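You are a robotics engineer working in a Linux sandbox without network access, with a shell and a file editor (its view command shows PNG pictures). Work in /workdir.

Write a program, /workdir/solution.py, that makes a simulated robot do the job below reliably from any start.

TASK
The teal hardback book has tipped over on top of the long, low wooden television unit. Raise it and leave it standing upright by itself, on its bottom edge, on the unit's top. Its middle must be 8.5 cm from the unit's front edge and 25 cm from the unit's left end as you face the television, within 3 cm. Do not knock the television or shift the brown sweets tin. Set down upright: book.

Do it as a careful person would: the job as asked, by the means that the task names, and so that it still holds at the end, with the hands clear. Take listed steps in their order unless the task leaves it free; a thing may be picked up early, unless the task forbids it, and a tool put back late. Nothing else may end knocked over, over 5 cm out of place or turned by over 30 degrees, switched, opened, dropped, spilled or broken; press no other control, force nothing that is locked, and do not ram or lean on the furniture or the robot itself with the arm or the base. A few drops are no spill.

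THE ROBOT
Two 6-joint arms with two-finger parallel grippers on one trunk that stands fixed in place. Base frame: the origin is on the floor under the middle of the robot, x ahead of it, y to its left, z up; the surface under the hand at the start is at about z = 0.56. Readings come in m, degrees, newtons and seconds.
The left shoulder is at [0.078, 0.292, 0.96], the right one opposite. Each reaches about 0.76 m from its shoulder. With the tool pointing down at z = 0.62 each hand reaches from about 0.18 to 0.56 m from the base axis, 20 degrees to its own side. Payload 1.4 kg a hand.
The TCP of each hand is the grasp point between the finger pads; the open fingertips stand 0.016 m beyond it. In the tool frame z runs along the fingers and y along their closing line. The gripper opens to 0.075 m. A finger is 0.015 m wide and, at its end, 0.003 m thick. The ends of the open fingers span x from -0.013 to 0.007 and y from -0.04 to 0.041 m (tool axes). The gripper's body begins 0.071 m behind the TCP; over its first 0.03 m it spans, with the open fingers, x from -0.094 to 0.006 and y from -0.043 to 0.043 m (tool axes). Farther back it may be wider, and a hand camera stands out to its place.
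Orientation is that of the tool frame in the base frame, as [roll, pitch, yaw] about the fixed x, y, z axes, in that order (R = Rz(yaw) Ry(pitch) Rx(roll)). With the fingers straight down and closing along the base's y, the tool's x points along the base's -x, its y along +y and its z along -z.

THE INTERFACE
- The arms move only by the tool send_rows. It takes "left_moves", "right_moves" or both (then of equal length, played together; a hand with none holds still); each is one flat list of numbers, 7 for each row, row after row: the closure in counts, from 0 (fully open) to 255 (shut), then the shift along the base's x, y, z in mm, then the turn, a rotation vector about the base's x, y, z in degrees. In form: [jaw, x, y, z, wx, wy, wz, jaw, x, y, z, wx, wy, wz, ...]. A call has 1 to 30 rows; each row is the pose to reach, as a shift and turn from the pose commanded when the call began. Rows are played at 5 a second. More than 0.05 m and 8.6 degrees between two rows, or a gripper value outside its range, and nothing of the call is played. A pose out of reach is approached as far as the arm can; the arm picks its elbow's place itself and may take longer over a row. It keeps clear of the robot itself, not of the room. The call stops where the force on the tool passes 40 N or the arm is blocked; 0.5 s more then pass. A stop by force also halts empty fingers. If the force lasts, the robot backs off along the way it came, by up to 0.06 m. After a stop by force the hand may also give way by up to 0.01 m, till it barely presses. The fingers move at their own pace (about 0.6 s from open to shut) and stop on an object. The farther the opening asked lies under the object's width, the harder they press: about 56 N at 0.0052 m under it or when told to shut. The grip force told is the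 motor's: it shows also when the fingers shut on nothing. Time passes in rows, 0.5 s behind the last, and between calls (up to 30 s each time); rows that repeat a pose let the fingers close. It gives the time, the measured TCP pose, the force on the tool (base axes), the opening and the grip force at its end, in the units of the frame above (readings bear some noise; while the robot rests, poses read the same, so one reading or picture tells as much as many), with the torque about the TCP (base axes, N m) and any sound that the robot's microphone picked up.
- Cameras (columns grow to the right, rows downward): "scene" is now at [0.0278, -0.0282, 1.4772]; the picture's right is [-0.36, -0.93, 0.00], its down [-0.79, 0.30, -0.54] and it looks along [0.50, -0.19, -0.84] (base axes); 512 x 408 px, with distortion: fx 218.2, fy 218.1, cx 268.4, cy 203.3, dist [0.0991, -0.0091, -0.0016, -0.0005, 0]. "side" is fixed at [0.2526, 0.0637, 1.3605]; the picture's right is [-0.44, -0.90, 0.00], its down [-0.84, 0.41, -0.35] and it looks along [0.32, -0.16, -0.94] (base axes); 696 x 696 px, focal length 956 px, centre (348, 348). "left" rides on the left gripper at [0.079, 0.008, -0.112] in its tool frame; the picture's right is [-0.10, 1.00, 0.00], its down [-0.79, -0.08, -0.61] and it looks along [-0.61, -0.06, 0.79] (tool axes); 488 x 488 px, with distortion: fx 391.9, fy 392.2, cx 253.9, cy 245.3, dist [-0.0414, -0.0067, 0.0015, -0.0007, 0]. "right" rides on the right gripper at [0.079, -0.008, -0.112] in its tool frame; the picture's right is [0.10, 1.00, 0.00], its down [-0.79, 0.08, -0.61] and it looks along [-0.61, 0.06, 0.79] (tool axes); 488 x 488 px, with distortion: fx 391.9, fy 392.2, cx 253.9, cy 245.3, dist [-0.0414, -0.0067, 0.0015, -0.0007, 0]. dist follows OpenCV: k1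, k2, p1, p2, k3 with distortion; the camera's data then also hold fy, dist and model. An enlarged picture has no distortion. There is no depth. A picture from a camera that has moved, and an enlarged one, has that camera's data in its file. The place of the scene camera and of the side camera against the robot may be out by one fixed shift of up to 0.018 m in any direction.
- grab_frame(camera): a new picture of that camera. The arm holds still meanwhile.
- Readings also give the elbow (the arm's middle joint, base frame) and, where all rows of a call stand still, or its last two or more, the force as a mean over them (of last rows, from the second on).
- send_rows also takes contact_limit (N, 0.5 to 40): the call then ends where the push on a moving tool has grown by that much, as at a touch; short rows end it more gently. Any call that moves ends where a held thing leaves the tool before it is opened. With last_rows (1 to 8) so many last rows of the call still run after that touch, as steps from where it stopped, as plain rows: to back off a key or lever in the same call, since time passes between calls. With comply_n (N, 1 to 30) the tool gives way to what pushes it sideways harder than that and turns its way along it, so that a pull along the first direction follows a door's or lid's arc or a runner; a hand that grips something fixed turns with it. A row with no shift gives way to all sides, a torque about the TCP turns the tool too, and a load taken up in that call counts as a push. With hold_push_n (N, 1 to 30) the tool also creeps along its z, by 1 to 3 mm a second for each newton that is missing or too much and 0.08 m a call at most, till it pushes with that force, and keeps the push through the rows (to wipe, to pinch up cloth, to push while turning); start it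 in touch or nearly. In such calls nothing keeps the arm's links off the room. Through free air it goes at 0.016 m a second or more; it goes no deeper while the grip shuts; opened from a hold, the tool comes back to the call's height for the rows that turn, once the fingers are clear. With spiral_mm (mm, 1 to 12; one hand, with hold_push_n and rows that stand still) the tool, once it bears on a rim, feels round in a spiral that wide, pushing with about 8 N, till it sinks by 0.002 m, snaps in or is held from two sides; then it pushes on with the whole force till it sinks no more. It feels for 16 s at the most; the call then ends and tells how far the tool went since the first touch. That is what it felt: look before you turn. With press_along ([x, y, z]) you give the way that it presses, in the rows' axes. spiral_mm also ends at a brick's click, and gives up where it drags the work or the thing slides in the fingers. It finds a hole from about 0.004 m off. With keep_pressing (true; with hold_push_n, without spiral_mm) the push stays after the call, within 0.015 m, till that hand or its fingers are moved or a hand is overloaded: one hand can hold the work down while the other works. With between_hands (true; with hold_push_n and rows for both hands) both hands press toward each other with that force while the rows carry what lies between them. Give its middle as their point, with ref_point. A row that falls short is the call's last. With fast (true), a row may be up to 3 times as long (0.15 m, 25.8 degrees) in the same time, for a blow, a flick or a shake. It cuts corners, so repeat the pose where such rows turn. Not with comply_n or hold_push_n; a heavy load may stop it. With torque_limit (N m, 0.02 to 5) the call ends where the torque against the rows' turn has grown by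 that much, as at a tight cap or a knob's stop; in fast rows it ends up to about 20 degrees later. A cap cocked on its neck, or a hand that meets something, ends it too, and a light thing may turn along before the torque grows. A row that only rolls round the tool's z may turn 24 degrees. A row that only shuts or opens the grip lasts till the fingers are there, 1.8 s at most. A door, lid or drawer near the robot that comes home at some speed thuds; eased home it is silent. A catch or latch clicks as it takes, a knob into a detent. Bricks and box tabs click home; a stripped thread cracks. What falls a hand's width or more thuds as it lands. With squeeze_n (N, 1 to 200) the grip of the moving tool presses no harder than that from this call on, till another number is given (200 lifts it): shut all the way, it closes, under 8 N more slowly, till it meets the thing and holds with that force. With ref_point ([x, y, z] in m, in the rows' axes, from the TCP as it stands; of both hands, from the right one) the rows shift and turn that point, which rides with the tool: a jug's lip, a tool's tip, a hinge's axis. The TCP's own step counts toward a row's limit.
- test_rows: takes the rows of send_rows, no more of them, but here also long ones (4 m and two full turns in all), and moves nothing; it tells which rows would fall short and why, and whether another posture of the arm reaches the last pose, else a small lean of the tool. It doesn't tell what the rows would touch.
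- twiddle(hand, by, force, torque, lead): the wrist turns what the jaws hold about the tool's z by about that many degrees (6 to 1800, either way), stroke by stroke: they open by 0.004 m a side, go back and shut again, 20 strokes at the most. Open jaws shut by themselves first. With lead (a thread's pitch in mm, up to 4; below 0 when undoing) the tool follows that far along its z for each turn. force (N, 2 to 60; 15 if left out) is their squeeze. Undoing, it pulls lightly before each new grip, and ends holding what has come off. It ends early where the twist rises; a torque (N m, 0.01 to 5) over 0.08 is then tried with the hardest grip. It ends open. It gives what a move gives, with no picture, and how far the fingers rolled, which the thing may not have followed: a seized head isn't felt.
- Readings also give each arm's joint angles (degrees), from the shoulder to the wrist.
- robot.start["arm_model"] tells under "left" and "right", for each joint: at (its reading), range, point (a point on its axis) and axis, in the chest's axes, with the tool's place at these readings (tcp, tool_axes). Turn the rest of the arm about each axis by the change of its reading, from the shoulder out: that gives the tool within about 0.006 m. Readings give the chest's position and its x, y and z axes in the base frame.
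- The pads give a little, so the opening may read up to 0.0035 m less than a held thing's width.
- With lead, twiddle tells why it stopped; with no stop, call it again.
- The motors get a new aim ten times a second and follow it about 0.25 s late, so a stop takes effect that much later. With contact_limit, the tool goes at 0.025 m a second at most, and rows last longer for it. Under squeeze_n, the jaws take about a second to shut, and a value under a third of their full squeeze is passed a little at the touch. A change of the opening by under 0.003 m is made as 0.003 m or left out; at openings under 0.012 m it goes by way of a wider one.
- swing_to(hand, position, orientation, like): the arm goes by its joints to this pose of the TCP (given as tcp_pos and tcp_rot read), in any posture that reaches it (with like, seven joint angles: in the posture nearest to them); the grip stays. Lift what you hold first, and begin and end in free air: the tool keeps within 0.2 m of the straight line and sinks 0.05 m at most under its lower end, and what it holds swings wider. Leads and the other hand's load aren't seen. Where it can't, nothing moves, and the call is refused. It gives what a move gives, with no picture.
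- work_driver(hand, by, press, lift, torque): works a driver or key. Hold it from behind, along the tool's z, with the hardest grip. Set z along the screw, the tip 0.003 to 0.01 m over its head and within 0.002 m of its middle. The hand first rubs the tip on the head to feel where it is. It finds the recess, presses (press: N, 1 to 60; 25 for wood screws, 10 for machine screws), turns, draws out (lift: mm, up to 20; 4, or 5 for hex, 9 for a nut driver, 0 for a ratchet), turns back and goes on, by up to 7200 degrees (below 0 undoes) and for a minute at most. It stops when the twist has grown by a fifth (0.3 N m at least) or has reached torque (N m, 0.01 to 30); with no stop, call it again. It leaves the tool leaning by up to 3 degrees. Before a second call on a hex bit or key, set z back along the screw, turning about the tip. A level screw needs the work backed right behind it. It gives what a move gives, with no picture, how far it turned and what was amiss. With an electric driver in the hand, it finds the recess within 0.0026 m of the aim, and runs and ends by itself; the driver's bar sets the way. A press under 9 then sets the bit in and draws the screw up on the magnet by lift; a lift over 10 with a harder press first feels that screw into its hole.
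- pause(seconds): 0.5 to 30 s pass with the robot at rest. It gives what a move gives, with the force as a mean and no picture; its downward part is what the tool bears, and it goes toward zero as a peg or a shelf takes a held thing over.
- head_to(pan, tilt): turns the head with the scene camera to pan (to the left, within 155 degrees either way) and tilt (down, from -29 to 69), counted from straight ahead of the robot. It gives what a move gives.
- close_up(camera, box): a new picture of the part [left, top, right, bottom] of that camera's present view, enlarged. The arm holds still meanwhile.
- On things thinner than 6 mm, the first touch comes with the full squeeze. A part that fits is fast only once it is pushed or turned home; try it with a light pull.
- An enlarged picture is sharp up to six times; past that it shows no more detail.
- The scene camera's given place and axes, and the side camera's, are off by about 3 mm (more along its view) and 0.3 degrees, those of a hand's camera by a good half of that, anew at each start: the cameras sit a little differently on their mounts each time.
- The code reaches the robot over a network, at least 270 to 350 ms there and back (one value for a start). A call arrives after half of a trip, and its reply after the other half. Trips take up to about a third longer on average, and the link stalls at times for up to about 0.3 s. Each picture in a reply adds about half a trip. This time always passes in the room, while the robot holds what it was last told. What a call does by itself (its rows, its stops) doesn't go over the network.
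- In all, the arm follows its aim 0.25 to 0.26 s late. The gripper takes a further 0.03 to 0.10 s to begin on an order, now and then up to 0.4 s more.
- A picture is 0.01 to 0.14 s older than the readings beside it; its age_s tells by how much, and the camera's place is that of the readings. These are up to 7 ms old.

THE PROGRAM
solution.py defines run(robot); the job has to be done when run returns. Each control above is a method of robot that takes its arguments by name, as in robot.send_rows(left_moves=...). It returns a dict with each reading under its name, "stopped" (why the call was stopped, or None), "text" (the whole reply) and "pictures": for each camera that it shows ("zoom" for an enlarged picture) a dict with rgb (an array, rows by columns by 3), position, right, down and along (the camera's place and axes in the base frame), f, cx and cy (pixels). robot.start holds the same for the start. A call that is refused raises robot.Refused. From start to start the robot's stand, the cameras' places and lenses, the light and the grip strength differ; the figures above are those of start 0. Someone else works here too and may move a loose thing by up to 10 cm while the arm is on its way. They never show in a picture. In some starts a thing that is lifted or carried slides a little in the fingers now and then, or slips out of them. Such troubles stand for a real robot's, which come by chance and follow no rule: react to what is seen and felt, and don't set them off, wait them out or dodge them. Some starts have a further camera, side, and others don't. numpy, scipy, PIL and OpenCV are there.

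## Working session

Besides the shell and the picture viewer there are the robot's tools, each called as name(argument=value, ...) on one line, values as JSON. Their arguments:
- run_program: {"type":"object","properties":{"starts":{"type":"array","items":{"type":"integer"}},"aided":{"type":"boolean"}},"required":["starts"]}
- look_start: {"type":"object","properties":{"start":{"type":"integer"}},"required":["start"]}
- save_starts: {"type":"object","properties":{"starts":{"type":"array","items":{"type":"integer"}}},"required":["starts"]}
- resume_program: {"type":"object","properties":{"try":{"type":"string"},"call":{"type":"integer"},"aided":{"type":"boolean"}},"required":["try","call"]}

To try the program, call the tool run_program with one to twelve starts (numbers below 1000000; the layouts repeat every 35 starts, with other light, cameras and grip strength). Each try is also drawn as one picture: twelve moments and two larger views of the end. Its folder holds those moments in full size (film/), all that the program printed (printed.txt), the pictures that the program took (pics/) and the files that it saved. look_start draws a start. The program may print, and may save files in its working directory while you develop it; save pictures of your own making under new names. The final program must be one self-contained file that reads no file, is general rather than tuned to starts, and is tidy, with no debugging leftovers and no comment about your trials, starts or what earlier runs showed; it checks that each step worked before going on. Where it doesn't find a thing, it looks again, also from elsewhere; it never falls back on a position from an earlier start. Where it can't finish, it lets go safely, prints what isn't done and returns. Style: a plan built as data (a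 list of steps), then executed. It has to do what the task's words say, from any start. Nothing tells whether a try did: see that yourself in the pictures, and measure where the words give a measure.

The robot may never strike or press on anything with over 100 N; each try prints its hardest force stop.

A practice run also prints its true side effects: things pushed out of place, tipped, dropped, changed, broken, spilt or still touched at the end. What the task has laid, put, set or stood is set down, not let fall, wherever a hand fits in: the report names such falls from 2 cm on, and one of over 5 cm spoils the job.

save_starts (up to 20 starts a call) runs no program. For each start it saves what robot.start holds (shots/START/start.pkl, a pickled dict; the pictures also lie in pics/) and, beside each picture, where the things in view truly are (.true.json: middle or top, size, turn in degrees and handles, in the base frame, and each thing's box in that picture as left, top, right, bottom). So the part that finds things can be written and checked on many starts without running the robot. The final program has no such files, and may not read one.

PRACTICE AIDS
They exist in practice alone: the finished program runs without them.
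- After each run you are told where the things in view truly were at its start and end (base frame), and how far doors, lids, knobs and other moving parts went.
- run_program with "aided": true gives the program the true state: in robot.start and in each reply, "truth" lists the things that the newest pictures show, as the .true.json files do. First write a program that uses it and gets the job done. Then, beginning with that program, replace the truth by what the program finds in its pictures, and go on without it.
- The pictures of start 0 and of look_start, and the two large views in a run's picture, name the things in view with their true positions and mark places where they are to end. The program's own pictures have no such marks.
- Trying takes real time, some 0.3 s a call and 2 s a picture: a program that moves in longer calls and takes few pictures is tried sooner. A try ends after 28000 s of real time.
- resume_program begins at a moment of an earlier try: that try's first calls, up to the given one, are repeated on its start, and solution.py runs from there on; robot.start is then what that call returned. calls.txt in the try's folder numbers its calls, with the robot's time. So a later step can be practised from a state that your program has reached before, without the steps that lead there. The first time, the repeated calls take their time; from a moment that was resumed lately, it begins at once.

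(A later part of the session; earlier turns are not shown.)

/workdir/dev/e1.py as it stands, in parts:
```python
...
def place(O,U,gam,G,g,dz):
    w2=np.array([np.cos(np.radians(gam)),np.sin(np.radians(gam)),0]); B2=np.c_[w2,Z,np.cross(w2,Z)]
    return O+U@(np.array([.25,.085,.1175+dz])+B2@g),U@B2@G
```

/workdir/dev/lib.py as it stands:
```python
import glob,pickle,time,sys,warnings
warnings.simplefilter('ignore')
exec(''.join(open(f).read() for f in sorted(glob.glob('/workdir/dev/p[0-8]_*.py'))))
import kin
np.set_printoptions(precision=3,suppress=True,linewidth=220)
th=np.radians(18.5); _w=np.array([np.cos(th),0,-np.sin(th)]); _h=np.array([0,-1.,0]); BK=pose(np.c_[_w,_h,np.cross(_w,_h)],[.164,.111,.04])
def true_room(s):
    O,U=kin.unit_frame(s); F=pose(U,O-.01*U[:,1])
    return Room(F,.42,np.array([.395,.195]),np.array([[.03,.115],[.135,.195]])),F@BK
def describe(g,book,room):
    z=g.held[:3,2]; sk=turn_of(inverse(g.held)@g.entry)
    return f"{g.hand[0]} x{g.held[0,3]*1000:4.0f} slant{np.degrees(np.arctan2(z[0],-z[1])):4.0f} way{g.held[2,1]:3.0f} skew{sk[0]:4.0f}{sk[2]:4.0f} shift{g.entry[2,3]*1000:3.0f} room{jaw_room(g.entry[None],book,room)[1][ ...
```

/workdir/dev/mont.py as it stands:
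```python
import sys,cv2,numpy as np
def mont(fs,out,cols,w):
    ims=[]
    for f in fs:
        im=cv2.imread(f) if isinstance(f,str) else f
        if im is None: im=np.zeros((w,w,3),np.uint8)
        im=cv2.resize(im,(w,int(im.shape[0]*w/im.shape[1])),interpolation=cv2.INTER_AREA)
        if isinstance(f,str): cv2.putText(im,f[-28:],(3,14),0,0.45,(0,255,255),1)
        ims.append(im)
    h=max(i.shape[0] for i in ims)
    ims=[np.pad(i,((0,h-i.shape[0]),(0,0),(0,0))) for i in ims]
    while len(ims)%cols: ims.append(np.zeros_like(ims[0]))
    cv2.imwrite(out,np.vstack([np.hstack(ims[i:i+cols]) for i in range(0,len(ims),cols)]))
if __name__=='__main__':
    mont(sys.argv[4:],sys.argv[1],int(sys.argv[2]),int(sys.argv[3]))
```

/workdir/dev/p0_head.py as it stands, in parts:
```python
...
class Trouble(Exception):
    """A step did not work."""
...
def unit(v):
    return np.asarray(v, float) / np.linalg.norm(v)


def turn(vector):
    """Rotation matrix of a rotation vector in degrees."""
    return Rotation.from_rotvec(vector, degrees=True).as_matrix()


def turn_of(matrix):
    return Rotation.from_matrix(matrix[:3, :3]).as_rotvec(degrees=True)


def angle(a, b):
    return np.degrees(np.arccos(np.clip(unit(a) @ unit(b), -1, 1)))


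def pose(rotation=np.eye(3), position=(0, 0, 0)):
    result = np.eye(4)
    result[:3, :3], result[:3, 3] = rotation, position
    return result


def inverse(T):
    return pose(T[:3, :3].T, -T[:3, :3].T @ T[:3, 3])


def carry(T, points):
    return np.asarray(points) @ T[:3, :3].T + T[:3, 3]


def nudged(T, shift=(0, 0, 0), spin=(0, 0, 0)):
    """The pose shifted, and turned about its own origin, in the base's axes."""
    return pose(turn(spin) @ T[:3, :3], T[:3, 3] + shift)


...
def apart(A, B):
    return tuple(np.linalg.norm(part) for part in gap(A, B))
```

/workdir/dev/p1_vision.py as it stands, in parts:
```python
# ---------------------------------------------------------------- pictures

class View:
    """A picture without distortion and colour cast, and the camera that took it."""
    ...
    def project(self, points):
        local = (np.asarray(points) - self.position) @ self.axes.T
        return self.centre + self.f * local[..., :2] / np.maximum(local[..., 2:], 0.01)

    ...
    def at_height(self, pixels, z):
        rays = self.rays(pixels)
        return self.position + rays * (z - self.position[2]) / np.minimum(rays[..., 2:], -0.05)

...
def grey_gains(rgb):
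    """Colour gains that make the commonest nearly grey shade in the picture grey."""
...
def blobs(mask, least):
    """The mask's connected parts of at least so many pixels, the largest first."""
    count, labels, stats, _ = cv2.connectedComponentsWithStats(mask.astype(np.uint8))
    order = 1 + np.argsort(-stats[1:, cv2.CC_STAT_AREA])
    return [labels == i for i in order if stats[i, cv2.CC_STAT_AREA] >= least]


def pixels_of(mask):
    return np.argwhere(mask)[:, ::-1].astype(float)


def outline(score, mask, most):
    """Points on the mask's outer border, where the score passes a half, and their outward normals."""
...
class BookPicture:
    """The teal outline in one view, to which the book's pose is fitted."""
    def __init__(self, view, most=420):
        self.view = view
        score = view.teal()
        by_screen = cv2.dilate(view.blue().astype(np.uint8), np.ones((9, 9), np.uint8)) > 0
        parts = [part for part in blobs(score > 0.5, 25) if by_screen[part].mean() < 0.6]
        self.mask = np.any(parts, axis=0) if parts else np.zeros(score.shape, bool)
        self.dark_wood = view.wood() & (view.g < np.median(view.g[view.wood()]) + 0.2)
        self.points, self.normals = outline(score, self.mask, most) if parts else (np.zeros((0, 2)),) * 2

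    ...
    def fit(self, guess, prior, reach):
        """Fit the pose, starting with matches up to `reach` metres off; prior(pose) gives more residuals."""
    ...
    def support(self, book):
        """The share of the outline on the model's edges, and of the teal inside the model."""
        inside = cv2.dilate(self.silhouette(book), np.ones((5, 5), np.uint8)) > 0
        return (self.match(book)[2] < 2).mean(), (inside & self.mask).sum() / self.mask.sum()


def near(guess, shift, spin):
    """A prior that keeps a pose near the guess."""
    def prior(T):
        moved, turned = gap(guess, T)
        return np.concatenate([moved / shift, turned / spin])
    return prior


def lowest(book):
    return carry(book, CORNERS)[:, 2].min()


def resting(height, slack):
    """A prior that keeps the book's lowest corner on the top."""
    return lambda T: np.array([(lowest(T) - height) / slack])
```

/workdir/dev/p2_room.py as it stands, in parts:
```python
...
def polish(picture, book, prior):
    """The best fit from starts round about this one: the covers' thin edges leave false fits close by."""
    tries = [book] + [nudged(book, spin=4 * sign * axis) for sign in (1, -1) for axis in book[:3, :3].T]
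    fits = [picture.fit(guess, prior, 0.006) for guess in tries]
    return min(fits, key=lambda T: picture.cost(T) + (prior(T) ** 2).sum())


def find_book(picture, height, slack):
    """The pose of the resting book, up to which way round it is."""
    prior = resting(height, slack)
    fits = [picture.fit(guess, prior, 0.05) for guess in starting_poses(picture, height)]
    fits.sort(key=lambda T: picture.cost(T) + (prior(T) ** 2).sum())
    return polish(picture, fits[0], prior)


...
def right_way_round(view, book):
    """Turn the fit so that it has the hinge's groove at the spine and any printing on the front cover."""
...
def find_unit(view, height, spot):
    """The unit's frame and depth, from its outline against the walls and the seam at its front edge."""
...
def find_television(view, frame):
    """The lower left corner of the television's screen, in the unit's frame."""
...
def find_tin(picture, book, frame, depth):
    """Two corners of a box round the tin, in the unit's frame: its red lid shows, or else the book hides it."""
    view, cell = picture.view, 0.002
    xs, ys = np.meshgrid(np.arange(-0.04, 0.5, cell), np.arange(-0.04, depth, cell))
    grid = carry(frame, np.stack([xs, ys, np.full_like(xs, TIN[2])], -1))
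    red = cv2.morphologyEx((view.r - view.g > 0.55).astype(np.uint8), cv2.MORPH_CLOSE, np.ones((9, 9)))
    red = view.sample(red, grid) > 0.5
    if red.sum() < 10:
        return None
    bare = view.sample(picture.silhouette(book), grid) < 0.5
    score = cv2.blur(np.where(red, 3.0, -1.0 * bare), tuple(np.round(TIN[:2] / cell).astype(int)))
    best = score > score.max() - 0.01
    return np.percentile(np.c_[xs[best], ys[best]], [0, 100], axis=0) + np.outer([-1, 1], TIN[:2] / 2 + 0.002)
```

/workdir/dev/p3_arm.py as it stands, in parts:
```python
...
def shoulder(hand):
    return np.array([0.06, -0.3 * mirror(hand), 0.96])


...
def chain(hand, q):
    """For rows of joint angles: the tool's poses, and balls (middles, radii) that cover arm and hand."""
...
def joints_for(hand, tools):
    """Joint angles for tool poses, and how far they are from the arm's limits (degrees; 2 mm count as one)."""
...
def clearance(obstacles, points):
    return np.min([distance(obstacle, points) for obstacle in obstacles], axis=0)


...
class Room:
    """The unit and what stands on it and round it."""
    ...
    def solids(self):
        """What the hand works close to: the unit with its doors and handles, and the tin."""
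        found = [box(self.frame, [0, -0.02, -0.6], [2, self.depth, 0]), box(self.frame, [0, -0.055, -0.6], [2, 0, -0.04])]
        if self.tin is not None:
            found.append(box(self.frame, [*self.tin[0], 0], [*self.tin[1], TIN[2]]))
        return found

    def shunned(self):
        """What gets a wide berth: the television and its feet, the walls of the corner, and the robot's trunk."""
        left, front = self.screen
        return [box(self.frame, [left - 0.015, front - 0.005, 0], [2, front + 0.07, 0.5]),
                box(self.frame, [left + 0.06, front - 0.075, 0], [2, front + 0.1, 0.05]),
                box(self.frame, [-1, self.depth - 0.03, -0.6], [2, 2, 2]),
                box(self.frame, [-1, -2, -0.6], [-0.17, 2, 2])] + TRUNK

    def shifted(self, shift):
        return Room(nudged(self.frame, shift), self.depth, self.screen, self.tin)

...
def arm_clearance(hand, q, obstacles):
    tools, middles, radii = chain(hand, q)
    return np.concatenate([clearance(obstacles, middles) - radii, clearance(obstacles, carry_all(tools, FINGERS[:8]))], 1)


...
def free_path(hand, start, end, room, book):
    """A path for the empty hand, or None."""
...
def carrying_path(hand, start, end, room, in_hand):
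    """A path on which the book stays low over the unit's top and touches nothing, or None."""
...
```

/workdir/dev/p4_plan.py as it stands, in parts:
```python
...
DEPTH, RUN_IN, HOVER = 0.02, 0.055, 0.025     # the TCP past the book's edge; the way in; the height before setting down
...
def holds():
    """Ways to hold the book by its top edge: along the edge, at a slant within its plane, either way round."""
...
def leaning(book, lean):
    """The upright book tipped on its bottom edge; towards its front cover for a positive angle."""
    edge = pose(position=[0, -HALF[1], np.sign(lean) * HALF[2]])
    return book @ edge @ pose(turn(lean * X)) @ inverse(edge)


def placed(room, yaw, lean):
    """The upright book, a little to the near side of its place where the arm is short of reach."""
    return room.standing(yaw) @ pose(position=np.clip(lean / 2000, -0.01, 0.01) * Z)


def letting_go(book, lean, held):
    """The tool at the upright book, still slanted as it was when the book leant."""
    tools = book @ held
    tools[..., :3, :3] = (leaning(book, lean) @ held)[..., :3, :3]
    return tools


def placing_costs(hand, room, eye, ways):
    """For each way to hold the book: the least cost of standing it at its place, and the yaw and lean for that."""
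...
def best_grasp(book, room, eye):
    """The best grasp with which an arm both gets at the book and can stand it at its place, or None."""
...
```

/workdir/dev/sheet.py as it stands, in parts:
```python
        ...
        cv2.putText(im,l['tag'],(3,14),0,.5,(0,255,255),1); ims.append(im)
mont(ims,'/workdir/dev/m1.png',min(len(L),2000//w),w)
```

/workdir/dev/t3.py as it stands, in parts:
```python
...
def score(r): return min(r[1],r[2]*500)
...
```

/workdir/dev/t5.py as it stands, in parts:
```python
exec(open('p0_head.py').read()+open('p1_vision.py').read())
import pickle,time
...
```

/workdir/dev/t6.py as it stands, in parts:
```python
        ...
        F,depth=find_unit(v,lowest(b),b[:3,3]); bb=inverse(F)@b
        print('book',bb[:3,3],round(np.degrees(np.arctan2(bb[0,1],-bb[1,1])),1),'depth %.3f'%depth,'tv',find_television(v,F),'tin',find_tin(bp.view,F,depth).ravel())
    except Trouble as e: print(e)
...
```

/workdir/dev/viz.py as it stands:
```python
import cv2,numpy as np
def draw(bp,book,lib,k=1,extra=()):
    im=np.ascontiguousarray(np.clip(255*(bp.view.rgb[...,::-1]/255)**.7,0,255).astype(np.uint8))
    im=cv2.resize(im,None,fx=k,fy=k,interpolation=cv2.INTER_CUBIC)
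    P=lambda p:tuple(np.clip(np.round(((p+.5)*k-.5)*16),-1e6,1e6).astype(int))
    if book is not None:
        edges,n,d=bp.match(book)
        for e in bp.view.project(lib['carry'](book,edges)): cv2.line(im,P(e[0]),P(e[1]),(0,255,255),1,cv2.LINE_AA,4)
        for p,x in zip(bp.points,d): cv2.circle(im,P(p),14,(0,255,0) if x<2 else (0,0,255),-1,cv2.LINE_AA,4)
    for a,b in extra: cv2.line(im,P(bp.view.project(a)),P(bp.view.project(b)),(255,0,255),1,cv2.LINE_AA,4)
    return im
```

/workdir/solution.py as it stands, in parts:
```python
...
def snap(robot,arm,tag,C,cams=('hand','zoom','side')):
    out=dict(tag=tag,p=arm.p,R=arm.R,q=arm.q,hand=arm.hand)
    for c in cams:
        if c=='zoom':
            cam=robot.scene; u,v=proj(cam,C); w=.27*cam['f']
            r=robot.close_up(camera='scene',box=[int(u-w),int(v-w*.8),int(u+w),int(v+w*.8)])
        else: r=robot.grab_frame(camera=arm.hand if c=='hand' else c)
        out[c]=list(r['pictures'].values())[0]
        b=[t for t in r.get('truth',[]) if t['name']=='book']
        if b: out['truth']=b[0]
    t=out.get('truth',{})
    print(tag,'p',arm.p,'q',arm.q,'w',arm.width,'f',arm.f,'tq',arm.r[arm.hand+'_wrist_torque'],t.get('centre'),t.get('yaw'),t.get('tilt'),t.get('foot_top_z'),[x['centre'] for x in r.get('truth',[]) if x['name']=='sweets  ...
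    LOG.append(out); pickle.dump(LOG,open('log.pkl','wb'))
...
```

```bash
cd /workdir/dev; cat > p5_motion.py <<'E'
# ---------------------------------------------------------------- moving and looking

FOLDED, RAISED = [-20, 120, 65, 90], [-15, 65, -10, 90]      # the second to fifth joints, in degrees
FREE, LADEN, GENTLE = 0.022, 0.012, 0.006                    # metres a row
NEAR, WIDE = 0.2, 0.42                                       # half the width of an enlargement, in focal lengths


class Arm:
    """One arm. Its joints are soft, so the pose that it is told is kept apart from the pose that it reads."""

    def __init__(self, robot, hand):
        self.robot, self.hand = robot, hand
        self.read(robot.start)
        self.told = self.goal = joints_for(hand, self.tool)[0]
        self.trim, self.opening = np.zeros(6), OPENING
        self.load, self.centre = 0.0, np.zeros(3)      # the share of the book's weight that it bears, and where

    def read(self, reply):
        rotation = Rotation.from_euler("xyz", reply[self.hand + "_tcp_rot"], degrees=True).as_matrix()
        self.tool = pose(rotation, reply[self.hand + "_tcp_pos"])
        self.q = np.delete(reply[self.hand + "_joint angles"], 2)
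        self.width = reply[self.hand + "_gripper_width"]

    def play(self, angles, openings, **options):
        """Send rows of joint angles and openings."""
        for first in range(0, len(angles), 30):
            part = slice(first, first + 30)
            start, *tools = chain(self.hand, np.vstack([self.told, angles[part]]))[0]
            rows = [[np.clip(255 * (1 - opening / OPENING), 0, 255), *(1000 * gap(start, tool)[0]), *gap(start, tool)[1]]
                    for tool, opening in zip(tools, openings[part])]
            reply = self.robot.send_rows(**{self.hand + "_moves": np.ravel(rows).tolist()}, **options)
            self.read(reply)
            self.told, self.opening = angles[part][-1], openings[part][-1]
            if reply["stopped"]:
                self.told = self.goal = self.q
                self.trim = np.zeros(6)
                raise Trouble(f"the {self.hand} arm was stopped: {reply['stopped']}")

    def follow(self, path, pace, load=None, openings=None):
        """Go through a path of joint angles, easing in and out; the load changes evenly on the way."""
        path = np.atleast_2d(path)
        loads = np.linspace(self.load, self.load if load is None else load, len(path) + 1)[1:]
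        told = np.clip(path + loads[:, None] * sag(self.hand, path, self.centre) + self.trim, LOW, HIGH)
        openings = np.broadcast_to(self.opening if openings is None else openings, len(path))
        table = np.vstack([[*self.told, self.opening], np.c_[told, openings]])
        tools = chain(self.hand, table[:, :6])[0]
        strides = np.max([*np.transpose([apart(a, b) for a, b in zip(tools, tools[1:])]) / [[1], [220]],
                          np.abs(np.diff(table[:, :6], axis=0)).max(1) / 220], axis=0) / pace
        along = np.r_[0, np.cumsum(strides + 1e-3)]
        count = int(along[-1]) + 3
        speeds = np.minimum(np.minimum(np.arange(count), np.arange(count)[::-1]) + 1, 3)
        rows = np.array([np.interp(along[-1] * np.cumsum(speeds) / speeds.sum(), along, column) for column in table.T]).T
        self.goal, self.load = path[-1], loads[-1]
        self.play(rows[:, :6], rows[:, 6])

    def settle(self, times=3):
        """Tell the joints to go on by what they fall short."""
        for _ in range(times):
            shift, spin = apart(chain(self.hand, self.goal)[0][0], self.tool)
            if shift < 0.0025 and spin < 0.8:
                return
            self.trim = np.clip(self.trim + self.goal - self.q, -5, 5)
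            self.follow(self.goal, GENTLE)

    def travel(self, path, pace=FREE):
        """A long move, after which the last posture's trim no longer holds."""
        self.trim = np.zeros(6)
        self.follow(path, pace)

    def reach(self, tools):
        """The joint angles for tool poses that have to be within reach."""
        q, margin = joints_for(self.hand, np.array(tools))
        if np.min(margin) < -3:
            raise Trouble(f"the {self.hand} arm doesn't reach that far")
        return np.clip(q, LOW, HIGH)

    def line(self, tool, pace=GENTLE, load=None):
        """Move the tool straight to a pose."""
        start = chain(self.hand, self.goal)[0][0]
        shift, spin = gap(start, tool)
        self.follow(self.reach([nudged(start, k * shift, k * spin) for k in np.linspace(0, 1, 9)[1:]]), pace, load)

    def grip(self, opening, squeeze=200):
        self.play(np.tile(self.told, (6, 1)), np.full(6, opening), squeeze_n=squeeze)

    def parked(self, joints=RAISED):
        """The posture in which the arm is out of the head's view."""
        return np.array([24, *joints, 24])


class Head:
    """The head's camera, whose given place is put right by what a hand's camera sees."""

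    def __init__(self, robot):
        self.robot, self.shift = robot, np.zeros(3)
        self.keep(robot.start["pictures"]["scene"])

    def keep(self, picture):
        self.gains = grey_gains(picture["rgb"])
        self.view = View(picture, self.gains, self.shift)

    def turn_to(self, pan, tilt):
        self.robot.head_to(pan=float(np.clip(pan, -150, 150)), tilt=float(np.clip(tilt, 0, 68)))
        self.keep(self.robot.grab_frame(camera="scene")["pictures"]["scene"])

    def aim_at(self, point):
        x, y, z = point - self.view.position
        self.turn_to(np.degrees(np.arctan2(y, x)), np.degrees(np.arctan2(-z, np.hypot(x, y))))

    def enlarge(self, point, size):
        half = size * self.view.f * np.array([1, 0.8])
        middle = np.clip(self.view.project(point), half, self.view.rgb.shape[1::-1] - half)
        reply = self.robot.close_up(camera="scene", box=[int(edge) for edge in (*(middle - half), *(middle + half))])
        return View(reply["pictures"]["zoom"], self.gains, self.shift)

    def teal_spot(self):
        """Where the largest teal patch in view lies at about the top's height, or None."""
        parts = BookPicture(self.view).parts
        if parts and parts[0].sum() > 60:
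            return self.view.at_height(pixels_of(parts[0]).mean(0), TOP_HEIGHT + 0.06)
        return None


E
cat > p6_job.py <<'E'
# ---------------------------------------------------------------- the steps

class Job:
    """The steps of the job, and what is known between them."""

    def __init__(self, robot):
        self.robot, self.head = robot, Head(robot)
        self.arms = {hand: Arm(robot, hand) for hand in ("left", "right")}
        self.room = self.book = self.grasp = self.arm = None
        self.twist = np.zeros(3)      # how far the working hand is truly turned from its reading
        self.in_hand = None           # the book in the tool's axes, while it is held

    def fold_arms(self):
        for arm in self.arms.values():
            arm.travel([arm.parked(FOLDED), arm.parked()])
            if np.abs(arm.q - arm.parked()).max() > 8:
                raise Trouble(f"the {arm.hand} arm didn't fold")

    def survey(self):
        """Find the book, the unit, the television and the tin, turning the head until they show."""
        reason = "no teal book is in view"
        for pan, tilt in ((0, 50), (-50, 50), (50, 50), (0, 65), (-100, 50), (100, 50)):
            self.head.turn_to(pan, tilt)
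            spot = self.head.teal_spot()
            if spot is None:
                continue
            self.head.aim_at(spot)
            try:
                return self.measure(spot)
            except Trouble as trouble:
                reason = trouble
        raise Trouble(reason)

    def measure(self, spot):
        picture = BookPicture(self.head.enlarge(spot, NEAR))
        if not picture.parts:
            raise Trouble("no teal book is in view")
        height, slack = (self.room.frame[2, 3], 0.004) if self.room else (TOP_HEIGHT, 0.012)
        book = polish(picture, right_way_round(picture.view, find_book(picture, height, slack)), resting(height, slack))
        if not picture.shows(book):
            raise Trouble("what is teal there doesn't look like the book on the unit")
        if self.room is None:
            wide = self.head.enlarge(spot, WIDE)
            frame, depth = find_unit(wide, lowest(book), book[:3, 3])
            self.room = Room(frame, depth, find_television(wide, frame), None)
        self.book, self.room.tin = book, find_tin(picture, book, self.room.frame, self.room.depth)

    def choose_grasp(self):
        self.grasp = best_grasp(self.book, self.room, self.head.view.position)
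        if self.grasp is None:
            raise Trouble("no finger gets behind the book where it lies")
        self.arm, self.twist = self.arms[self.grasp.hand], np.zeros(3)

    def at_book(self, tool):
        """The reading at which the tool truly has this pose in the book's axes."""
        return nudged(self.book @ tool, spin=-self.twist)

    def check_unmoved(self):
        picture = BookPicture(self.head.enlarge(self.book[:3, 3], NEAR))
        if not picture.shows(self.book, 0.4):
            raise Trouble("the book is no longer where it was")

    def sight(self, shift, spin):
        """Fit the book in the hand's camera, which tells where the hand truly is to within `shift` and `spin`."""
        tool = self.arm.tool
        photo = self.robot.grab_frame(camera=self.arm.hand)["pictures"][self.arm.hand]
        picture = BookPicture(View(photo, grey_gains(photo["rgb"][-110:])))
        believed = nudged(tool, spin=self.twist)
        truly = lambda seen: self.book @ inverse(seen) @ tool
        prior = lambda seen: near(believed, shift, spin)(truly(seen))
        if not picture.parts:
            raise Trouble("the hand's camera doesn't see the book")
        seen = polish(picture, picture.fit(tool @ inverse(believed) @ self.book, prior, 2.5 * shift), prior)
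        if picture.support(seen)[0] < 0.3:
            raise Trouble("the hand's camera doesn't see the book where it should be")
        offset, self.twist = gap(tool, truly(seen))
        self.head.shift = self.head.shift - offset
        self.book, self.room = nudged(self.book, -offset), self.room.shifted(-offset)

    def approach(self):
        """Go to where the hand's camera sees a cover, and from there to just outside the book's edge."""
        arm, outside = self.arm, self.grasp.outside()
        views = [nudged(outside, [0.03 * outside[0, 0], 0.025, side]) for side in (0.07, -0.07, 0.045, -0.045, 0)]
        views = [self.book @ view for view in views]
        for q, margin in zip(*joints_for(arm.hand, np.array(views))):
            roomy = margin > 0 and arm_clearance(arm.hand, q, self.room.solids() + self.room.shunned()).min() > 0.025
            path = free_path(arm.hand, arm.goal, q, self.room, self.book) if roomy else None
            if path is not None:
                break
        else:
            raise Trouble("there is no free way to the book")
        arm.travel(path)
        self.check_unmoved()
        self.sight(0.015, 4)
        arm.line(self.at_book(nudged(outside, 0.012 * Y)), LADEN)
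        self.sight(0.005, 1.5)
        arm.line(self.at_book(outside))
        arm.settle()

    def enter(self):
        self.check_unmoved()
        self.arm.line(self.at_book(self.grasp.entry))
        self.arm.settle(2)
        if apart(self.at_book(self.grasp.entry), self.arm.tool)[0] > 0.012:
            raise Trouble("the fingers didn't get round the book")

    def check_held(self):
        if not 0.8 < self.arm.width / (2 * HALF[2]) < 1.2:
            raise Trouble("the book isn't between the fingers")

    def take(self):
        """Shut lightly, tip the book on its far corner till it is square to the jaws, and only then grip hard."""
        arm, grasp = self.arm, self.grasp
        self.in_hand = inverse(nudged(grasp.held, spin=-self.twist @ self.book[:3, :3]))
        corners = carry(self.book, CORNERS)
        pivot = CORNERS[np.argmin(corners[:, 2] - 0.1 * np.linalg.norm(corners - arm.tool[:3, 3], axis=1))]
        square = self.book @ grasp.entry @ inverse(grasp.held)
        square = nudged(square, carry(self.book, pivot) - carry(square, pivot))
        square = nudged(square, max(self.room.frame[2, 3] - lowest(square), 0) * Z)
        arm.centre = self.in_hand[:3, 3]
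        arm.grip(0, squeeze=16)
        arm.line(square @ inverse(self.in_hand), load=0.5)
        arm.grip(0)
        self.check_held()

    def watch(self):
        """Find the held book with the head's camera; this also follows any slide in the fingers."""
        self.check_held()
        guess = self.arm.tool @ self.in_hand
        picture = BookPicture(self.head.enlarge(guess[:3, 3], NEAR))
        prior = near(guess, 0.03, 12)
        for swing in (0, 15, -15, 35, -35):
            start = self.arm.tool @ pose(turn(swing * Y)) @ self.in_hand
            book = polish(picture, picture.fit(start, prior, 0.03), prior) if picture.parts else guess
            if picture.shows(book, 0.5):
                self.book, self.in_hand = book, inverse(self.arm.tool) @ book
                self.arm.centre = self.in_hand[:3, 3]
                return
        raise Trouble("the book doesn't show in the hand")

    def lift(self):
        """Raise the book straight up till it is clear of the top and the tin."""
        for _ in range(4):
            self.watch()
            room_under = lambda rise: clearance(self.room.solids(), carry(self.book, BOOK_SKIN) + rise * Z).min()
            if room_under(0) > 0.012:
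                return
            rise = next(rise for rise in np.arange(0, 0.2, 0.004) if room_under(rise) > 0.024)
            self.arm.line(nudged(self.arm.tool, rise * Z), load=1)
            self.arm.settle(1)
        raise Trouble("the book doesn't come clear of the top")

    def over_place(self, height):
        return nudged(leaning(placed(self.room, self.grasp.yaw, self.grasp.lean), self.grasp.lean), height * Z)

    def carry_over(self):
        """Turn the book upright on the way to its place."""
        arm, grasp = self.arm, self.grasp
        (cost,), (grasp.yaw,), (grasp.lean,) = placing_costs(arm.hand, self.room, self.head.view.position,
                                                             inverse(self.in_hand)[None])
        if not np.isfinite(cost):
            raise Trouble("the book's place is out of reach with this hold")
        path = carrying_path(arm.hand, arm.goal, arm.reach(self.over_place(HOVER) @ inverse(self.in_hand)),
                             self.room, self.in_hand)
        if path is None:
            raise Trouble("there is no free way for the book")
        arm.travel(path, LADEN)

    def steer(self, book, shift, spin, times):
        """Look and correct till the held book has this pose."""
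        for _ in range(times):
            self.watch()
            off = apart(self.book, book)
            if off[0] < shift and off[1] < spin:
                return True
            self.arm.trim = np.clip(self.arm.trim + self.arm.goal - self.arm.q, -5, 5)
            self.arm.line(book @ inverse(self.in_hand))
        return False

    def set_down(self):
        self.steer(self.over_place(HOVER), 0.006, 2, 4)
        self.arm.line(self.over_place(-0.003) @ inverse(self.in_hand))
        self.arm.line(self.over_place(-0.003) @ inverse(self.in_hand), load=0)
        for _ in range(5):
            self.watch()
            above = lowest(self.book) - self.room.frame[2, 3]
            if above < 0.004:
                return
            self.arm.line(nudged(chain(self.arm.hand, self.arm.goal)[0][0], -(above + 0.003) * Z))
        raise Trouble("the book doesn't come down on the top")

    def let_go(self):
        """Loosen the jaws to a cage, guide the book upright on its bottom edge, and open."""
        arm, lean = self.arm, self.grasp.lean
        upright = on_its_foot(self.book, lean, self.room.frame[2, 3])
        held = inverse(self.book) @ arm.tool
        skews = np.linspace(0, lean, 9)
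        tools = [pose(arm.tool[:3, :3], (leaning(upright, lean - skew) @ held)[:3, 3]) for skew in skews]
        arm.trim = arm.told - arm.q
        arm.follow(arm.reach(tools), GENTLE, openings=cage(skews))
        arm.settle(1)
        for _ in range(4):
            picture = BookPicture(self.head.enlarge(upright[:3, 3], NEAR))
            prior = resting(self.room.frame[2, 3], 0.003)
            self.book = polish(picture, picture.fit(upright, prior, 0.03), prior)
            if not picture.shows(self.book, 0.5):
                raise Trouble("the book doesn't show between the fingers")
            if angle(self.book[:3, 1], Z) < 2.5:
                break
            back = 2 * HALF[1] * (Z - self.book[:3, 1]) * [0.9, 0.9, 0]
            arm.trim = np.clip(arm.trim + arm.goal - arm.q, -5, 5)
            arm.line(nudged(arm.tool, back))
        else:
            raise Trouble("the book doesn't come upright")
        arm.grip(OPENING)
        self.in_hand = None

    def withdraw(self):
        arm = self.arm
        arm.line(arm.tool @ pose(position=-RUN_IN * Z), LADEN)
        path = free_path(arm.hand, arm.goal, arm.parked(), self.room, self.book)
        if path is None:
            raise Trouble("there is no free way back")
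        arm.travel(path)
        self.arm = None

    def check_result(self):
        self.measure(self.book[:3, 3])
        off = np.linalg.norm(carry(inverse(self.room.frame), self.book[:3, 3])[:2] - GOAL)
        if angle(self.book[:3, 1], Z) > 4 or off > 0.7 * TOLERANCE:
            raise Trouble("the book doesn't stand at its place")
        print(f"The book stands upright, {100 * off:.1f} cm from its place.")


PLAN = [("fold the arms out of the view", Job.fold_arms),
        ("find the book and the furniture", Job.survey),
        ("choose a grasp", Job.choose_grasp),
        ("bring the hand to the book", Job.approach),
        ("put the fingers round the book", Job.enter),
        ("take hold of the book", Job.take),
        ("lift the book", Job.lift),
        ("carry the book over its place", Job.carry_over),
        ("set the book down", Job.set_down),
        ("let go of the book", Job.let_go),
        ("withdraw the hand", Job.withdraw),
        ("check the book", Job.check_result)]


def run(robot):
    job = Job(robot)
    for name, step in PLAN:
        try:
            step(job)
        except Trouble as trouble:
            print(f"Could not {name}: {trouble}.")
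            return
E
python3 - <<'E'
p=open('p1_vision.py').read()
p=p.replace('''        parts = [part for part in blobs(score > 0.5, 25) if by_screen[part].mean() < 0.6]
        self.mask = np.any(parts, axis=0) if parts else np.zeros(score.shape, bool)
''','''        self.parts = [part for part in blobs(score > 0.5, 25) if by_screen[part].mean() < 0.6]
        self.mask = np.any([np.zeros(score.shape, bool), *self.parts], axis=0)
''').replace("outline(score, self.mask, most) if parts else","outline(score, self.mask, most) if self.parts else")
p=p.replace('''(inside & self.mask).sum() / self.mask.sum()

''','''(inside & self.mask).sum() / self.mask.sum()

    def shows(self, book, share=0.6):
        """Whether the teal is a book of this pose, of whose outline at least that share is in plain view."""
        return bool(self.parts) and np.all(np.array(self.support(book)) > [share, 0.93])

''')
open('p1_vision.py','w').write(p)
p=open('p4_plan.py').read()
p=p.replace('''def letting_go(book''','''def on_its_foot(book, lean, height):
    """Where a leaning book comes to stand when it is tipped upright on its bottom edge."""
    edge = np.array([0, -HALF[1], np.sign(lean) * HALF[2]])
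    width = unit(book[:3, 0] * [1, 1, 0])
    upright = np.c_[width, Z, np.cross(width, Z)]
    return pose(upright, [*carry(book, edge)[:2], height] - upright @ edge)


def cage(skew):
    """The opening that leaves a little play round a book that is askew to the fingers."""
    skew = np.radians(np.abs(skew))
    return 2 * HALF[2] / np.cos(skew) + (DEPTH + 0.016) * np.tan(skew) + 0.005


def letting_go(book''')
open('p4_plan.py','w').write(p)
E
cat > p9_debug.py <<'E'


# ================================================================ development only
import pickle, time, warnings
warnings.simplefilter("ignore")
np.set_printoptions(precision=1, suppress=True, linewidth=200)
_LOG = []
_state = {"job": None, "step": "", "truth": None}
def _rel(job, T):
    if job.room is None or T is None: return ""
    b = inverse(job.room.frame) @ T
    return "c%s up%s yaw%.0f low%.1f" % (b[:3, 3] * 1000, np.degrees(np.arcsin(np.clip(b[2, :3], -1, 1))), np.degrees(np.arctan2(b[1, 0], b[0, 0])), lowest(b) * 1000)
def _tr():
    t = _state["truth"] or {}
    b, n = t.get("book"), t.get("sweets tin")
    return (" TRUE %s yaw%s tilt%s z%s" % (b["centre"], b.get("yaw"), b.get("tilt"), b.get("foot_top_z")) if b else "") + (" tin %s" % n["centre"] if n else "")
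class _Spy:
    def __init__(self, robot): self._r = robot; self.start = robot.start; self.Refused = robot.Refused; self.n = 0
    def __getattr__(self, name):
        f = getattr(self._r, name)
        def g(**kw):
            r = f(**kw); self.n += 1
            if r.get("truth"): _state["truth"] = {t["name"]: t for t in r["truth"]}
            if r.get("stopped") or "short" in r.get("text", ""): print("   !! call", self.n, name, r.get("stopped"), "|", r["text"][:300].replace("\n", " "))
            for k in r:
                if "sound" in k: print("   !! sound", self.n, r[k])
            for cam, pic in (r.get("pictures") or {}).items():
                job = _state["job"]
                _LOG.append(dict(tag="%d %s" % (self.n, _state["step"]), cam=cam, pic=pic, n=self.n, truth=_state["truth"], shift=job.head.shift.copy() if job else 0, gains=job.head.gains if job else None, tool=job.arm.tool if job and job.arm else None))
            return r
        return g
_shows = BookPicture.shows
_support = BookPicture.support
def _sup(self, book):
    s = _support(self, book); _state["support"] = np.round(s, 2).tolist()
    if _LOG: _LOG[-1]["fit"] = book
    return s
BookPicture.support = _sup
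def _wrap(cls, name, after):
    f = getattr(cls, name)
    def g(self, *a, **k):
        try: return f(self, *a, **k)
        finally: after(self)
    setattr(cls, name, g)
def _moved(arm):
    s, w = gap(chain(arm.hand, arm.goal)[0][0], arm.tool)
    print("     #%d %s q%s e%s mm%s deg%.1f w%.1f load%.1f" % (arm.robot.n, arm.hand[0], arm.q, arm.q - arm.goal, s * 1000, np.linalg.norm(w), arm.width * 1000, arm.load))
_wrap(Arm, "follow", _moved); _wrap(Arm, "grip", _moved)
for _n in ("watch", "measure", "check_unmoved", "let_go"):
    _wrap(Job, _n, lambda job, _n=_n: print("   #%d %s %s sup%s%s" % (job.robot.n, _n, _rel(job, job.book), _state.get("support"), _tr()) + (" held %s %s" % (inverse(job.in_hand)[:3, 3] * 1000, turn_of(inverse(job.grasp.held) @ inverse(job.in_hand))) if job.in_hand is not None else "")))
_wrap(Job, "sight", lambda job: print("   #%d sight shift%s twist%s sup%s" % (job.robot.n, job.head.shift * 1000, job.twist, _state.get("support"))))
def _step(name, f):
    def g(job, *a):
        _state.update(job=job, step=f.__name__); t0 = time.process_time(); print("*", name, "(call %d)" % job.robot.n)
        try: return f(job, *a)
        finally:
            if f.__name__ == "survey" and job.room: print("   room", job.room.frame[:3, 3] * 1000, "depth %.3f" % job.room.depth, "tv", job.room.screen * 1000, "tin", None if job.room.tin is None else job.room.tin.ravel() * 1000)
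            if f.__name__ in ("choose_grasp", "carry_over") and job.grasp:
                G = job.grasp; z = G.held[:3, 2]
                print("   grasp %s at%s slant%.0f way%.0f skew%s shift%.0f yaw%.0f lean%.0f cost%.1f" % (G.hand, G.held[:3, 3] * 1000, np.degrees(np.arctan2(z[0], -z[1])), G.held[2, 1], turn_of(inverse(G.held) @ G.entry), G.entry[2, 3] * 1000, G.yaw, G.lean, G.cost))
    return g
PLAN[:] = [(name, _step(name, f), *rest) for name, f, *rest in PLAN]
_run = run
def run(robot):
    try: _run(_Spy(robot))
    finally:
        for l in _LOG:
            l["pic"] = dict(l["pic"]); l["pic"]["rgb"] = cv2.imencode(".png", np.ascontiguousarray(l["pic"]["rgb"]))[1]
        pickle.dump(_LOG, open("log.pkl", "wb"))
E
cat > build.sh <<'E'
#!/bin/sh
cd /workdir/dev
if [ "$1" = final ]; then cat p[0-8]_*.py > ../solution.py; else cat p[0-9]_*.py > ../solution.py; fi
python3 -m py_compile ../solution.py && wc -l ../solution.py; rm -rf ../__pycache__
E
chmod +x build.sh; ./build.sh
cat > t9.py <<'E'
exec(open('lib.py').read())
for s in map(int,sys.argv[1:]):
    room,book=true_room(s); g=best_grasp(book,room,np.array([.03,0,1.48])); h=g.hand; print(s,describe(g,book,room))
    o=g.outside(); v=book@nudged(o,[0.03*o[0,0],.025,-.07]); q,m=joints_for(h,v); t0=time.time()
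    park=np.array([24,*RAISED,24]); p=free_path(h,park,q,room,book)
    print('  look',q,m,arm_clearance(h,q,room.solids()+room.shunned()).min(),'path',None if p is None else arm_clearance(h,p,room.solids()+room.shunned()).min(),'%.1fs'%(time.time()-t0))
    sq=book@g.entry@inverse(g.held); pv=np.array([.08,-.1175,.016]); sq=nudged(sq,carry(book,pv)-carry(sq,pv)+.04*Z); q0,m0=joints_for(h,sq@g.held)
    end=nudged(leaning(placed(room,g.yaw,g.lean),g.lean),HOVER*Z); q1,m1=joints_for(h,end@g.held); t0=time.time()
    p=carrying_path(h,q0,q1,room,inverse(g.held)); print('  carry',q0,m0,q1,m1,'%.1fs'%(time.time()-t0))
    if p is not None:
        for qq in p[::3]:
            b=inverse(room.frame)@chain(h,qq)[0][0]@inverse(g.held); print('     ',qq.round(0),b[:3,3],'low %.3f'%lowest(b),'up',np.degrees(np.arcsin(b[2,:3])).round(0))
    print('  back',free_path(h,joints_for(h,letting_go(placed(room,g.yaw,g.lean),g.lean,g.held)@pose(position=-RUN_IN*Z))[0],park,room,placed(room,g.yaw,g.lean)) is not None)
E
python3 t9.py 1 12 3 24
```

```text
1224 ../solution.py
1 l x -40 slant  30 way  1 skew -15  -0 shift -2 room 11 pick 25 yaw  30 lean  0 place 22 cost 20.4
  look [-12.498  68.029 110.823 -29.133  27.496  15.92 ] 25.49564155208686 0.05065385233273914 path 0.05065385233273914 0.3s
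  carry [ -5.105  67.731  94.533 -23.136  31.82   28.087] 29.819591736812022 [ 8.025 62.766 60.639 56.927 60.002 89.336] 21.287626850197945 3.2s
      [ -5.  68.  95. -23.  32.  28.] [0.18  0.119 0.113] low 0.039 up [-26.  12. -61.]
      [ -3.  67.  90. -13.  35.  36.] [0.188 0.131 0.115] low 0.034 up [-18.  21. -62.]
      [-0. 66. 86. -3. 38. 43.] [0.202 0.14  0.12 ] low 0.033 up [-11.  29. -58.]
      [ 2. 65. 81.  7. 41. 51.] [0.217 0.148 0.128] low 0.036 up [ -5.  38. -51.]
      [ 4. 63. 77. 17. 43. 58.] [0.234 0.153 0.14 ] low 0.043 up [ -0.  47. -43.]
      [ 6. 63. 73. 27. 47. 66.] [0.243 0.147 0.143] low 0.031 up [  3.  57. -33.]
      [ 7. 62. 68. 37. 51. 74.] [0.246 0.135 0.146] low 0.025 up [  4.  68. -22.]
      [ 7. 62. 64. 47. 56. 82.] [0.246 0.118 0.148] low 0.025 up [  3.  78. -11.]
      [ 8. 63. 61. 57. 60. 89.] [0.25  0.09  0.142] low 0.025 up [-0. 90.  0.]
  back True
12 l x -40 slant   0 way  1 skew -30   5 shift -2 room  9 pick 26 yaw  30 lean 24 place 11 cost 64.8
  look [ 13.175  70.787 107.263 -57.494  66.574  50.265] 30.50612317528379 0.04618894820033506 path 0.04618894820033506 0.0s
  carry [ 20.878  65.794  82.672 -29.314  73.257  54.345] 45.25689270056482 [31.607 46.572 89.244 20.509 94.053 99.157] 18.84299859811675 2.0s
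      [ 21.  66.  83. -29.  73.  54.] [0.188 0.137 0.139] low 0.039 up [-23.  28. -52.]
      [ 22.  63.  83. -23.  76.  60.] [0.202 0.134 0.141] low 0.042 up [-18.  32. -52.]
      [ 24.  61.  84. -17.  78.  66.] [0.216 0.13  0.144] low 0.044 up [-12.  37. -51.]
      [ 25.  58.  84. -11.  81.  71.] [0.228 0.124 0.146] low 0.046 up [ -8.  41. -48.]
      [27. 56. 85. -5. 84. 77.] [0.241 0.115 0.149] low 0.048 up [ -5.  45. -44.]
      [28. 53. 86.  1. 86. 83.] [0.252 0.105 0.152] low 0.049 up [ -2.  50. -40.]
      [29. 51. 86.  7. 89. 88.] [0.262 0.093 0.155] low 0.050 up [  0.  54. -36.]
      [31. 48. 87. 13. 91. 94.] [0.271 0.08  0.159] low 0.050 up [  1.  58. -32.]
      [32. 47. 89. 21. 94. 99.] [0.28  0.039 0.139] low 0.025 up [ -0.  66. -24.]
  back True
3 r x -40 slant -20 way  1 skew -25  10 shift -2 room 10 pick 15 yaw 350 lean  0 place 49 cost 28.7
  look [ 35.957  78.643  78.64   44.078 161.909  50.897] 16.090757593108606 0.030795708390896445 path 0.030795708390896445 0.0s
  carry [ 20.002  54.894 116.653 -19.36  160.915  -0.637] 17.08461263155914 [-13.77   20.341 124.774  14.934  88.575  -3.919] 50.22633638666865 4.9s
      [ 20.  55. 117. -19. 161.  -1.] [0.181 0.131 0.13 ] low 0.039 up [-19.  25. -57.]
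      [ 16.  49. 117. -14. 153.  -2.] [0.179 0.143 0.132] low 0.035 up [-16.  32. -53.]
      [ 11.  44. 118. -10. 145.  -3.] [0.181 0.153 0.136] low 0.032 up [-13.  39. -48.]
      [  6.  39. 119.  -5. 137.  -3.] [0.19  0.161 0.137] low 0.028 up [-10.  46. -42.]
      [  2.  34. 121.   0. 128.  -4.] [0.204 0.165 0.138] low 0.025 up [ -7.  53. -36.]
      [ -3.  29. 122.   5. 120.  -5.] [0.221 0.165 0.141] low 0.025 up [ -4.  61. -29.]
      [ -8.  25. 123.  10. 110.  -5.] [0.237 0.154 0.143] low 0.025 up [ -2.  69. -21.]
      [-11.  22. 123.  13. 100.  -5.] [0.24  0.127 0.145] low 0.025 up [ -1.  79. -11.]
      [-14.  20. 125.  15.  89.  -4.] [0.25  0.09  0.142] low 0.025 up [-0. 90.  0.]
  back True
24 l x -40 slant  30 way  1 skew -10  -0 shift -6 room 11 pick 17 yaw  10 lean  0 place 40 cost 11.1
  look [-78.271  67.453 122.248  14.227  20.554 -42.222] 18.554072547735785 0.050619060633082455 path 0.050619060633082455 0.5s
  carry [-65.033  63.446 120.529 -17.265  19.253  -2.819] 17.253457293557958 [-39.644  44.941  96.117  52.279  62.877  62.525] 35.72092267204363 3.0s
      [-65.  63. 121. -17.  19.  -3.] [0.174 0.115 0.102] low 0.039 up [-23.   8. -65.]
      [-61.  60. 117.  -9.  24.   5.] [0.179 0.127 0.105] low 0.033 up [-17.  17. -66.]
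      [-58.  57. 114.   0.  29.  13.] [0.187 0.138 0.11 ] low 0.029 up [-11.  26. -61.]
      [-54.  54. 111.   9.  33.  21.] [0.198 0.146 0.118] low 0.030 up [ -6.  35. -54.]
      [-50.  51. 107.  18.  38.  29.] [0.213 0.151 0.129] low 0.033 up [ -1.  44. -46.]
      [-47.  49. 104.  26.  43.  38.] [0.23  0.149 0.137] low 0.029 up [  2.  54. -36.]
      [-44.  46. 101.  35.  49.  46.] [0.236 0.14  0.143] low 0.025 up [  3.  65. -25.]
      [-42.  45.  98.  44.  56.  54.] [0.241 0.122 0.146] low 0.025 up [  2.  77. -13.]
      [-40.  45.  96.  52.  63.  63.] [0.25  0.09  0.142] low 0.025 up [ 0. 90.  0.]
  back True
```

```bash
cd /workdir/dev; python3 - <<'E'
p=open('p6_job.py').read()
p=p.replace('''        views = [nudged(outside, [0.03 * outside[0, 0], 0.025, side]) for side in (0.07, -0.07, 0.045, -0.045, 0)]
        views = [self.book @ view for view in views]
''','''        side = np.sign((shoulder(arm.hand) - self.book[:3, 3]) @ self.book[:3, 2])
        views = [self.book @ nudged(outside, [0.03 * outside[0, 0], 0.025, side * off]) for off in (0.07, 0.045, -0.06, 0)]
''')
open('p6_job.py','w').write(p)
E
./build.sh
```

```text
1224 ../solution.py
```

run_program(starts=[1,12], aided=true)

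```text
start 1: the program ran to its end; ended at 26 s after 10 calls; force stops 0; side effects: none; picture: runs/008_start1/film.png
truly, at the start (base frame, m): book middle [0.593, 0.126, 0.6], turned 51.0 degrees; television middle [0.312, -0.4, 0.8], turned -129.0 degrees; television plug middle [0.751, -0.177, 0.78], turned -129.0 degrees; television cord middle [0.612, -0.266, 0.592]; sweets tin middle [0.681, 0.163, 0.577], turned 141.0 degrees
truly, at the end (base frame, m): book middle [0.593, 0.126, 0.6], turned 51.0 degrees
* fold the arms out of the view (call 0)
     #2 l q[ 23.9 -15.3  65.7 -10.1  90.3  24.3] e[-0.1 -0.3  0.7 -0.1  0.3  0.3] mm[ 0.9  1.1 -2.1] deg0.5 w75.0 load0.0
     #4 r q[ 23.9 -15.1  65.2  -9.5  89.9  24.4] e[-0.1 -0.1  0.2  0.5 -0.1  0.4] mm[ 1.5  0.8 -2.2] deg0.7 w75.0 load0.0
* find the book and the furniture (call 4)
   #10 measure c[165.6 112.1  41.8] up[-18.8   0.4 -71.2] yaw-0 low-0.0 sup[0.99, 1.0] TRUE [0.593, 0.126, 0.6] yaw51.0 tilt90 z[0.56, 0.641]
   room [604.3 321.5 554.3] depth 0.423 tv [396.4 194.7] tin [-92.  -79.5 550.  461.5]
* choose a grasp (call 10)
Could not choose a grasp: no finger gets behind the book where it lies.

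start 12: the program ran to its end; ended at 26 s after 10 calls; force stops 0; side effects: none; picture: runs/008_start12/film.png
truly, at the start (base frame, m): book middle [0.652, -0.041, 0.6], turned 38.0 degrees; television middle [0.261, -0.492, 0.8], turned -142.0 degrees; television cord middle [0.583, -0.427, 0.592]; television plug middle [0.739, -0.371, 0.78], turned -142.0 degrees
truly, at the end (base frame, m): book middle [0.652, -0.041, 0.6], turned 38.0 degrees
* fold the arms out of the view (call 0)
     #2 l q[ 23.8 -14.9  65.2  -9.7  90.   24.5] e[-0.2  0.1  0.2  0.3  0.   0.5] mm[ 3.5 -0.5 -2.7] deg0.7 w75.1 load0.0
     #4 r q[ 23.8 -14.7  64.3  -9.   89.9  24.3] e[-0.2  0.3 -0.7  1.  -0.1  0.3] mm[ 1.9  0.2 -0.8] deg0.6 w75.1 load0.0
* find the book and the furniture (call 4)
   #10 measure c[165.5 110.8  42.3] up[-18.8   0.7 -71.2] yaw-0 low-0.0 sup[0.97, 1.0] TRUE [0.652, -0.041, 0.6] yaw38.0 tilt90 z[0.56, 0.641]
   room [703.6 157.6 566.2] depth 0.422 tv [394.8 194. ] tin [-92.  -79.5 550.  459.5]
* choose a grasp (call 10)
Could not choose a grasp: no finger gets behind the book where it lies.
```

```bash
cd /workdir/dev; sed -i 's/    bare = view.sample(picture.silhouette(book), grid) < 0.5/    bare = ~(view.sample(picture.silhouette(book), grid) > 0.5)/' p2_room.py
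cat >> lib.py <<'E'
def load(run):
    L=pickle.load(open(glob.glob(f'/workdir/runs/{run}*/log.pkl')[0],'rb'))
    for l in L: l['pic']['rgb']=cv2.imdecode(l['pic']['rgb'],1)
    return L
def view_of(l):
    return View(l['pic'],grey_gains(l['pic']['rgb'][-110:])) if l['cam'] in('left','right') else View(l['pic'],l['gains'],l['shift'])
E
cat > show.py <<'E'
exec(open('/workdir/dev/lib.py').read())
import viz
from mont import mont
L=load(sys.argv[1]); sel=sys.argv[2] if len(sys.argv)>2 else 'all'; w=int(sys.argv[3]) if len(sys.argv)>3 else 390
if sel!='all':
    want=set()
    for part in sel.split(','):
        a,*b=part.split('-'); want|=set(range(int(a),int(b[0] if b else a)+1))
    L=[l for l in L if l['n'] in want]
else: L=[l for l in L if l['cam']!='scene']
ims=[]
for l in L:
    bp=BookPicture(view_of(l)); im=viz.draw(bp,l.get('fit') if bp.parts else None,globals())
    im=cv2.resize(im,None,fx=w/im.shape[1],fy=w/im.shape[1],interpolation=cv2.INTER_AREA)
    cv2.putText(im,l['tag'],(3,14),0,.5,(0,255,255),1); ims.append(im)
mont(ims,'/workdir/dev/m1.png',min(len(L),2000//w),w)
E
cat > t10.py <<'E'
exec(open('lib.py').read())
import viz
from mont import mont
ims=[]
for run in sys.argv[1:]:
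    L=[l for l in load(run) if l['cam']=='zoom'][:2]
    bp=BookPicture(view_of(L[0])); b=L[0].get('fit')
    F,depth=find_unit(view_of(L[1]),lowest(b),b[:3,3]); tin=find_tin(bp,b,F,depth); print(run,None if tin is None else tin.ravel())
    ex=[]
    if tin is not None:
        c=carry(F,[[tin[i][0],tin[j][1],TIN[2]] for i,j in((0,0),(1,0),(1,1),(0,1))]); ex=list(zip(c,np.roll(c,1,0)))
    ims.append(viz.draw(bp,b,globals(),extra=ex))
    c=carry(F,[[0,0,0],[.6,0,0],[.6,depth,0],[0,depth,0]]); ims.append(viz.draw(BookPicture(view_of(L[1])),None,globals(),extra=list(zip(c,np.roll(c,1,0)))))
mont(ims,'m1.png',4,480)
E
python3 t10.py 008_start1 008_start12; ls ../runs
```

```text
008_start1 [ 0.064 -0.009  0.254  0.248]
008_start12 [ 0.062 -0.011  0.254  0.248]
003_start3
004_start1
005_start1
006_start0
006_start17
006_start24
006_start28
006_start29
006_start3
006_start5
006_start8
008_start1
008_start12
```

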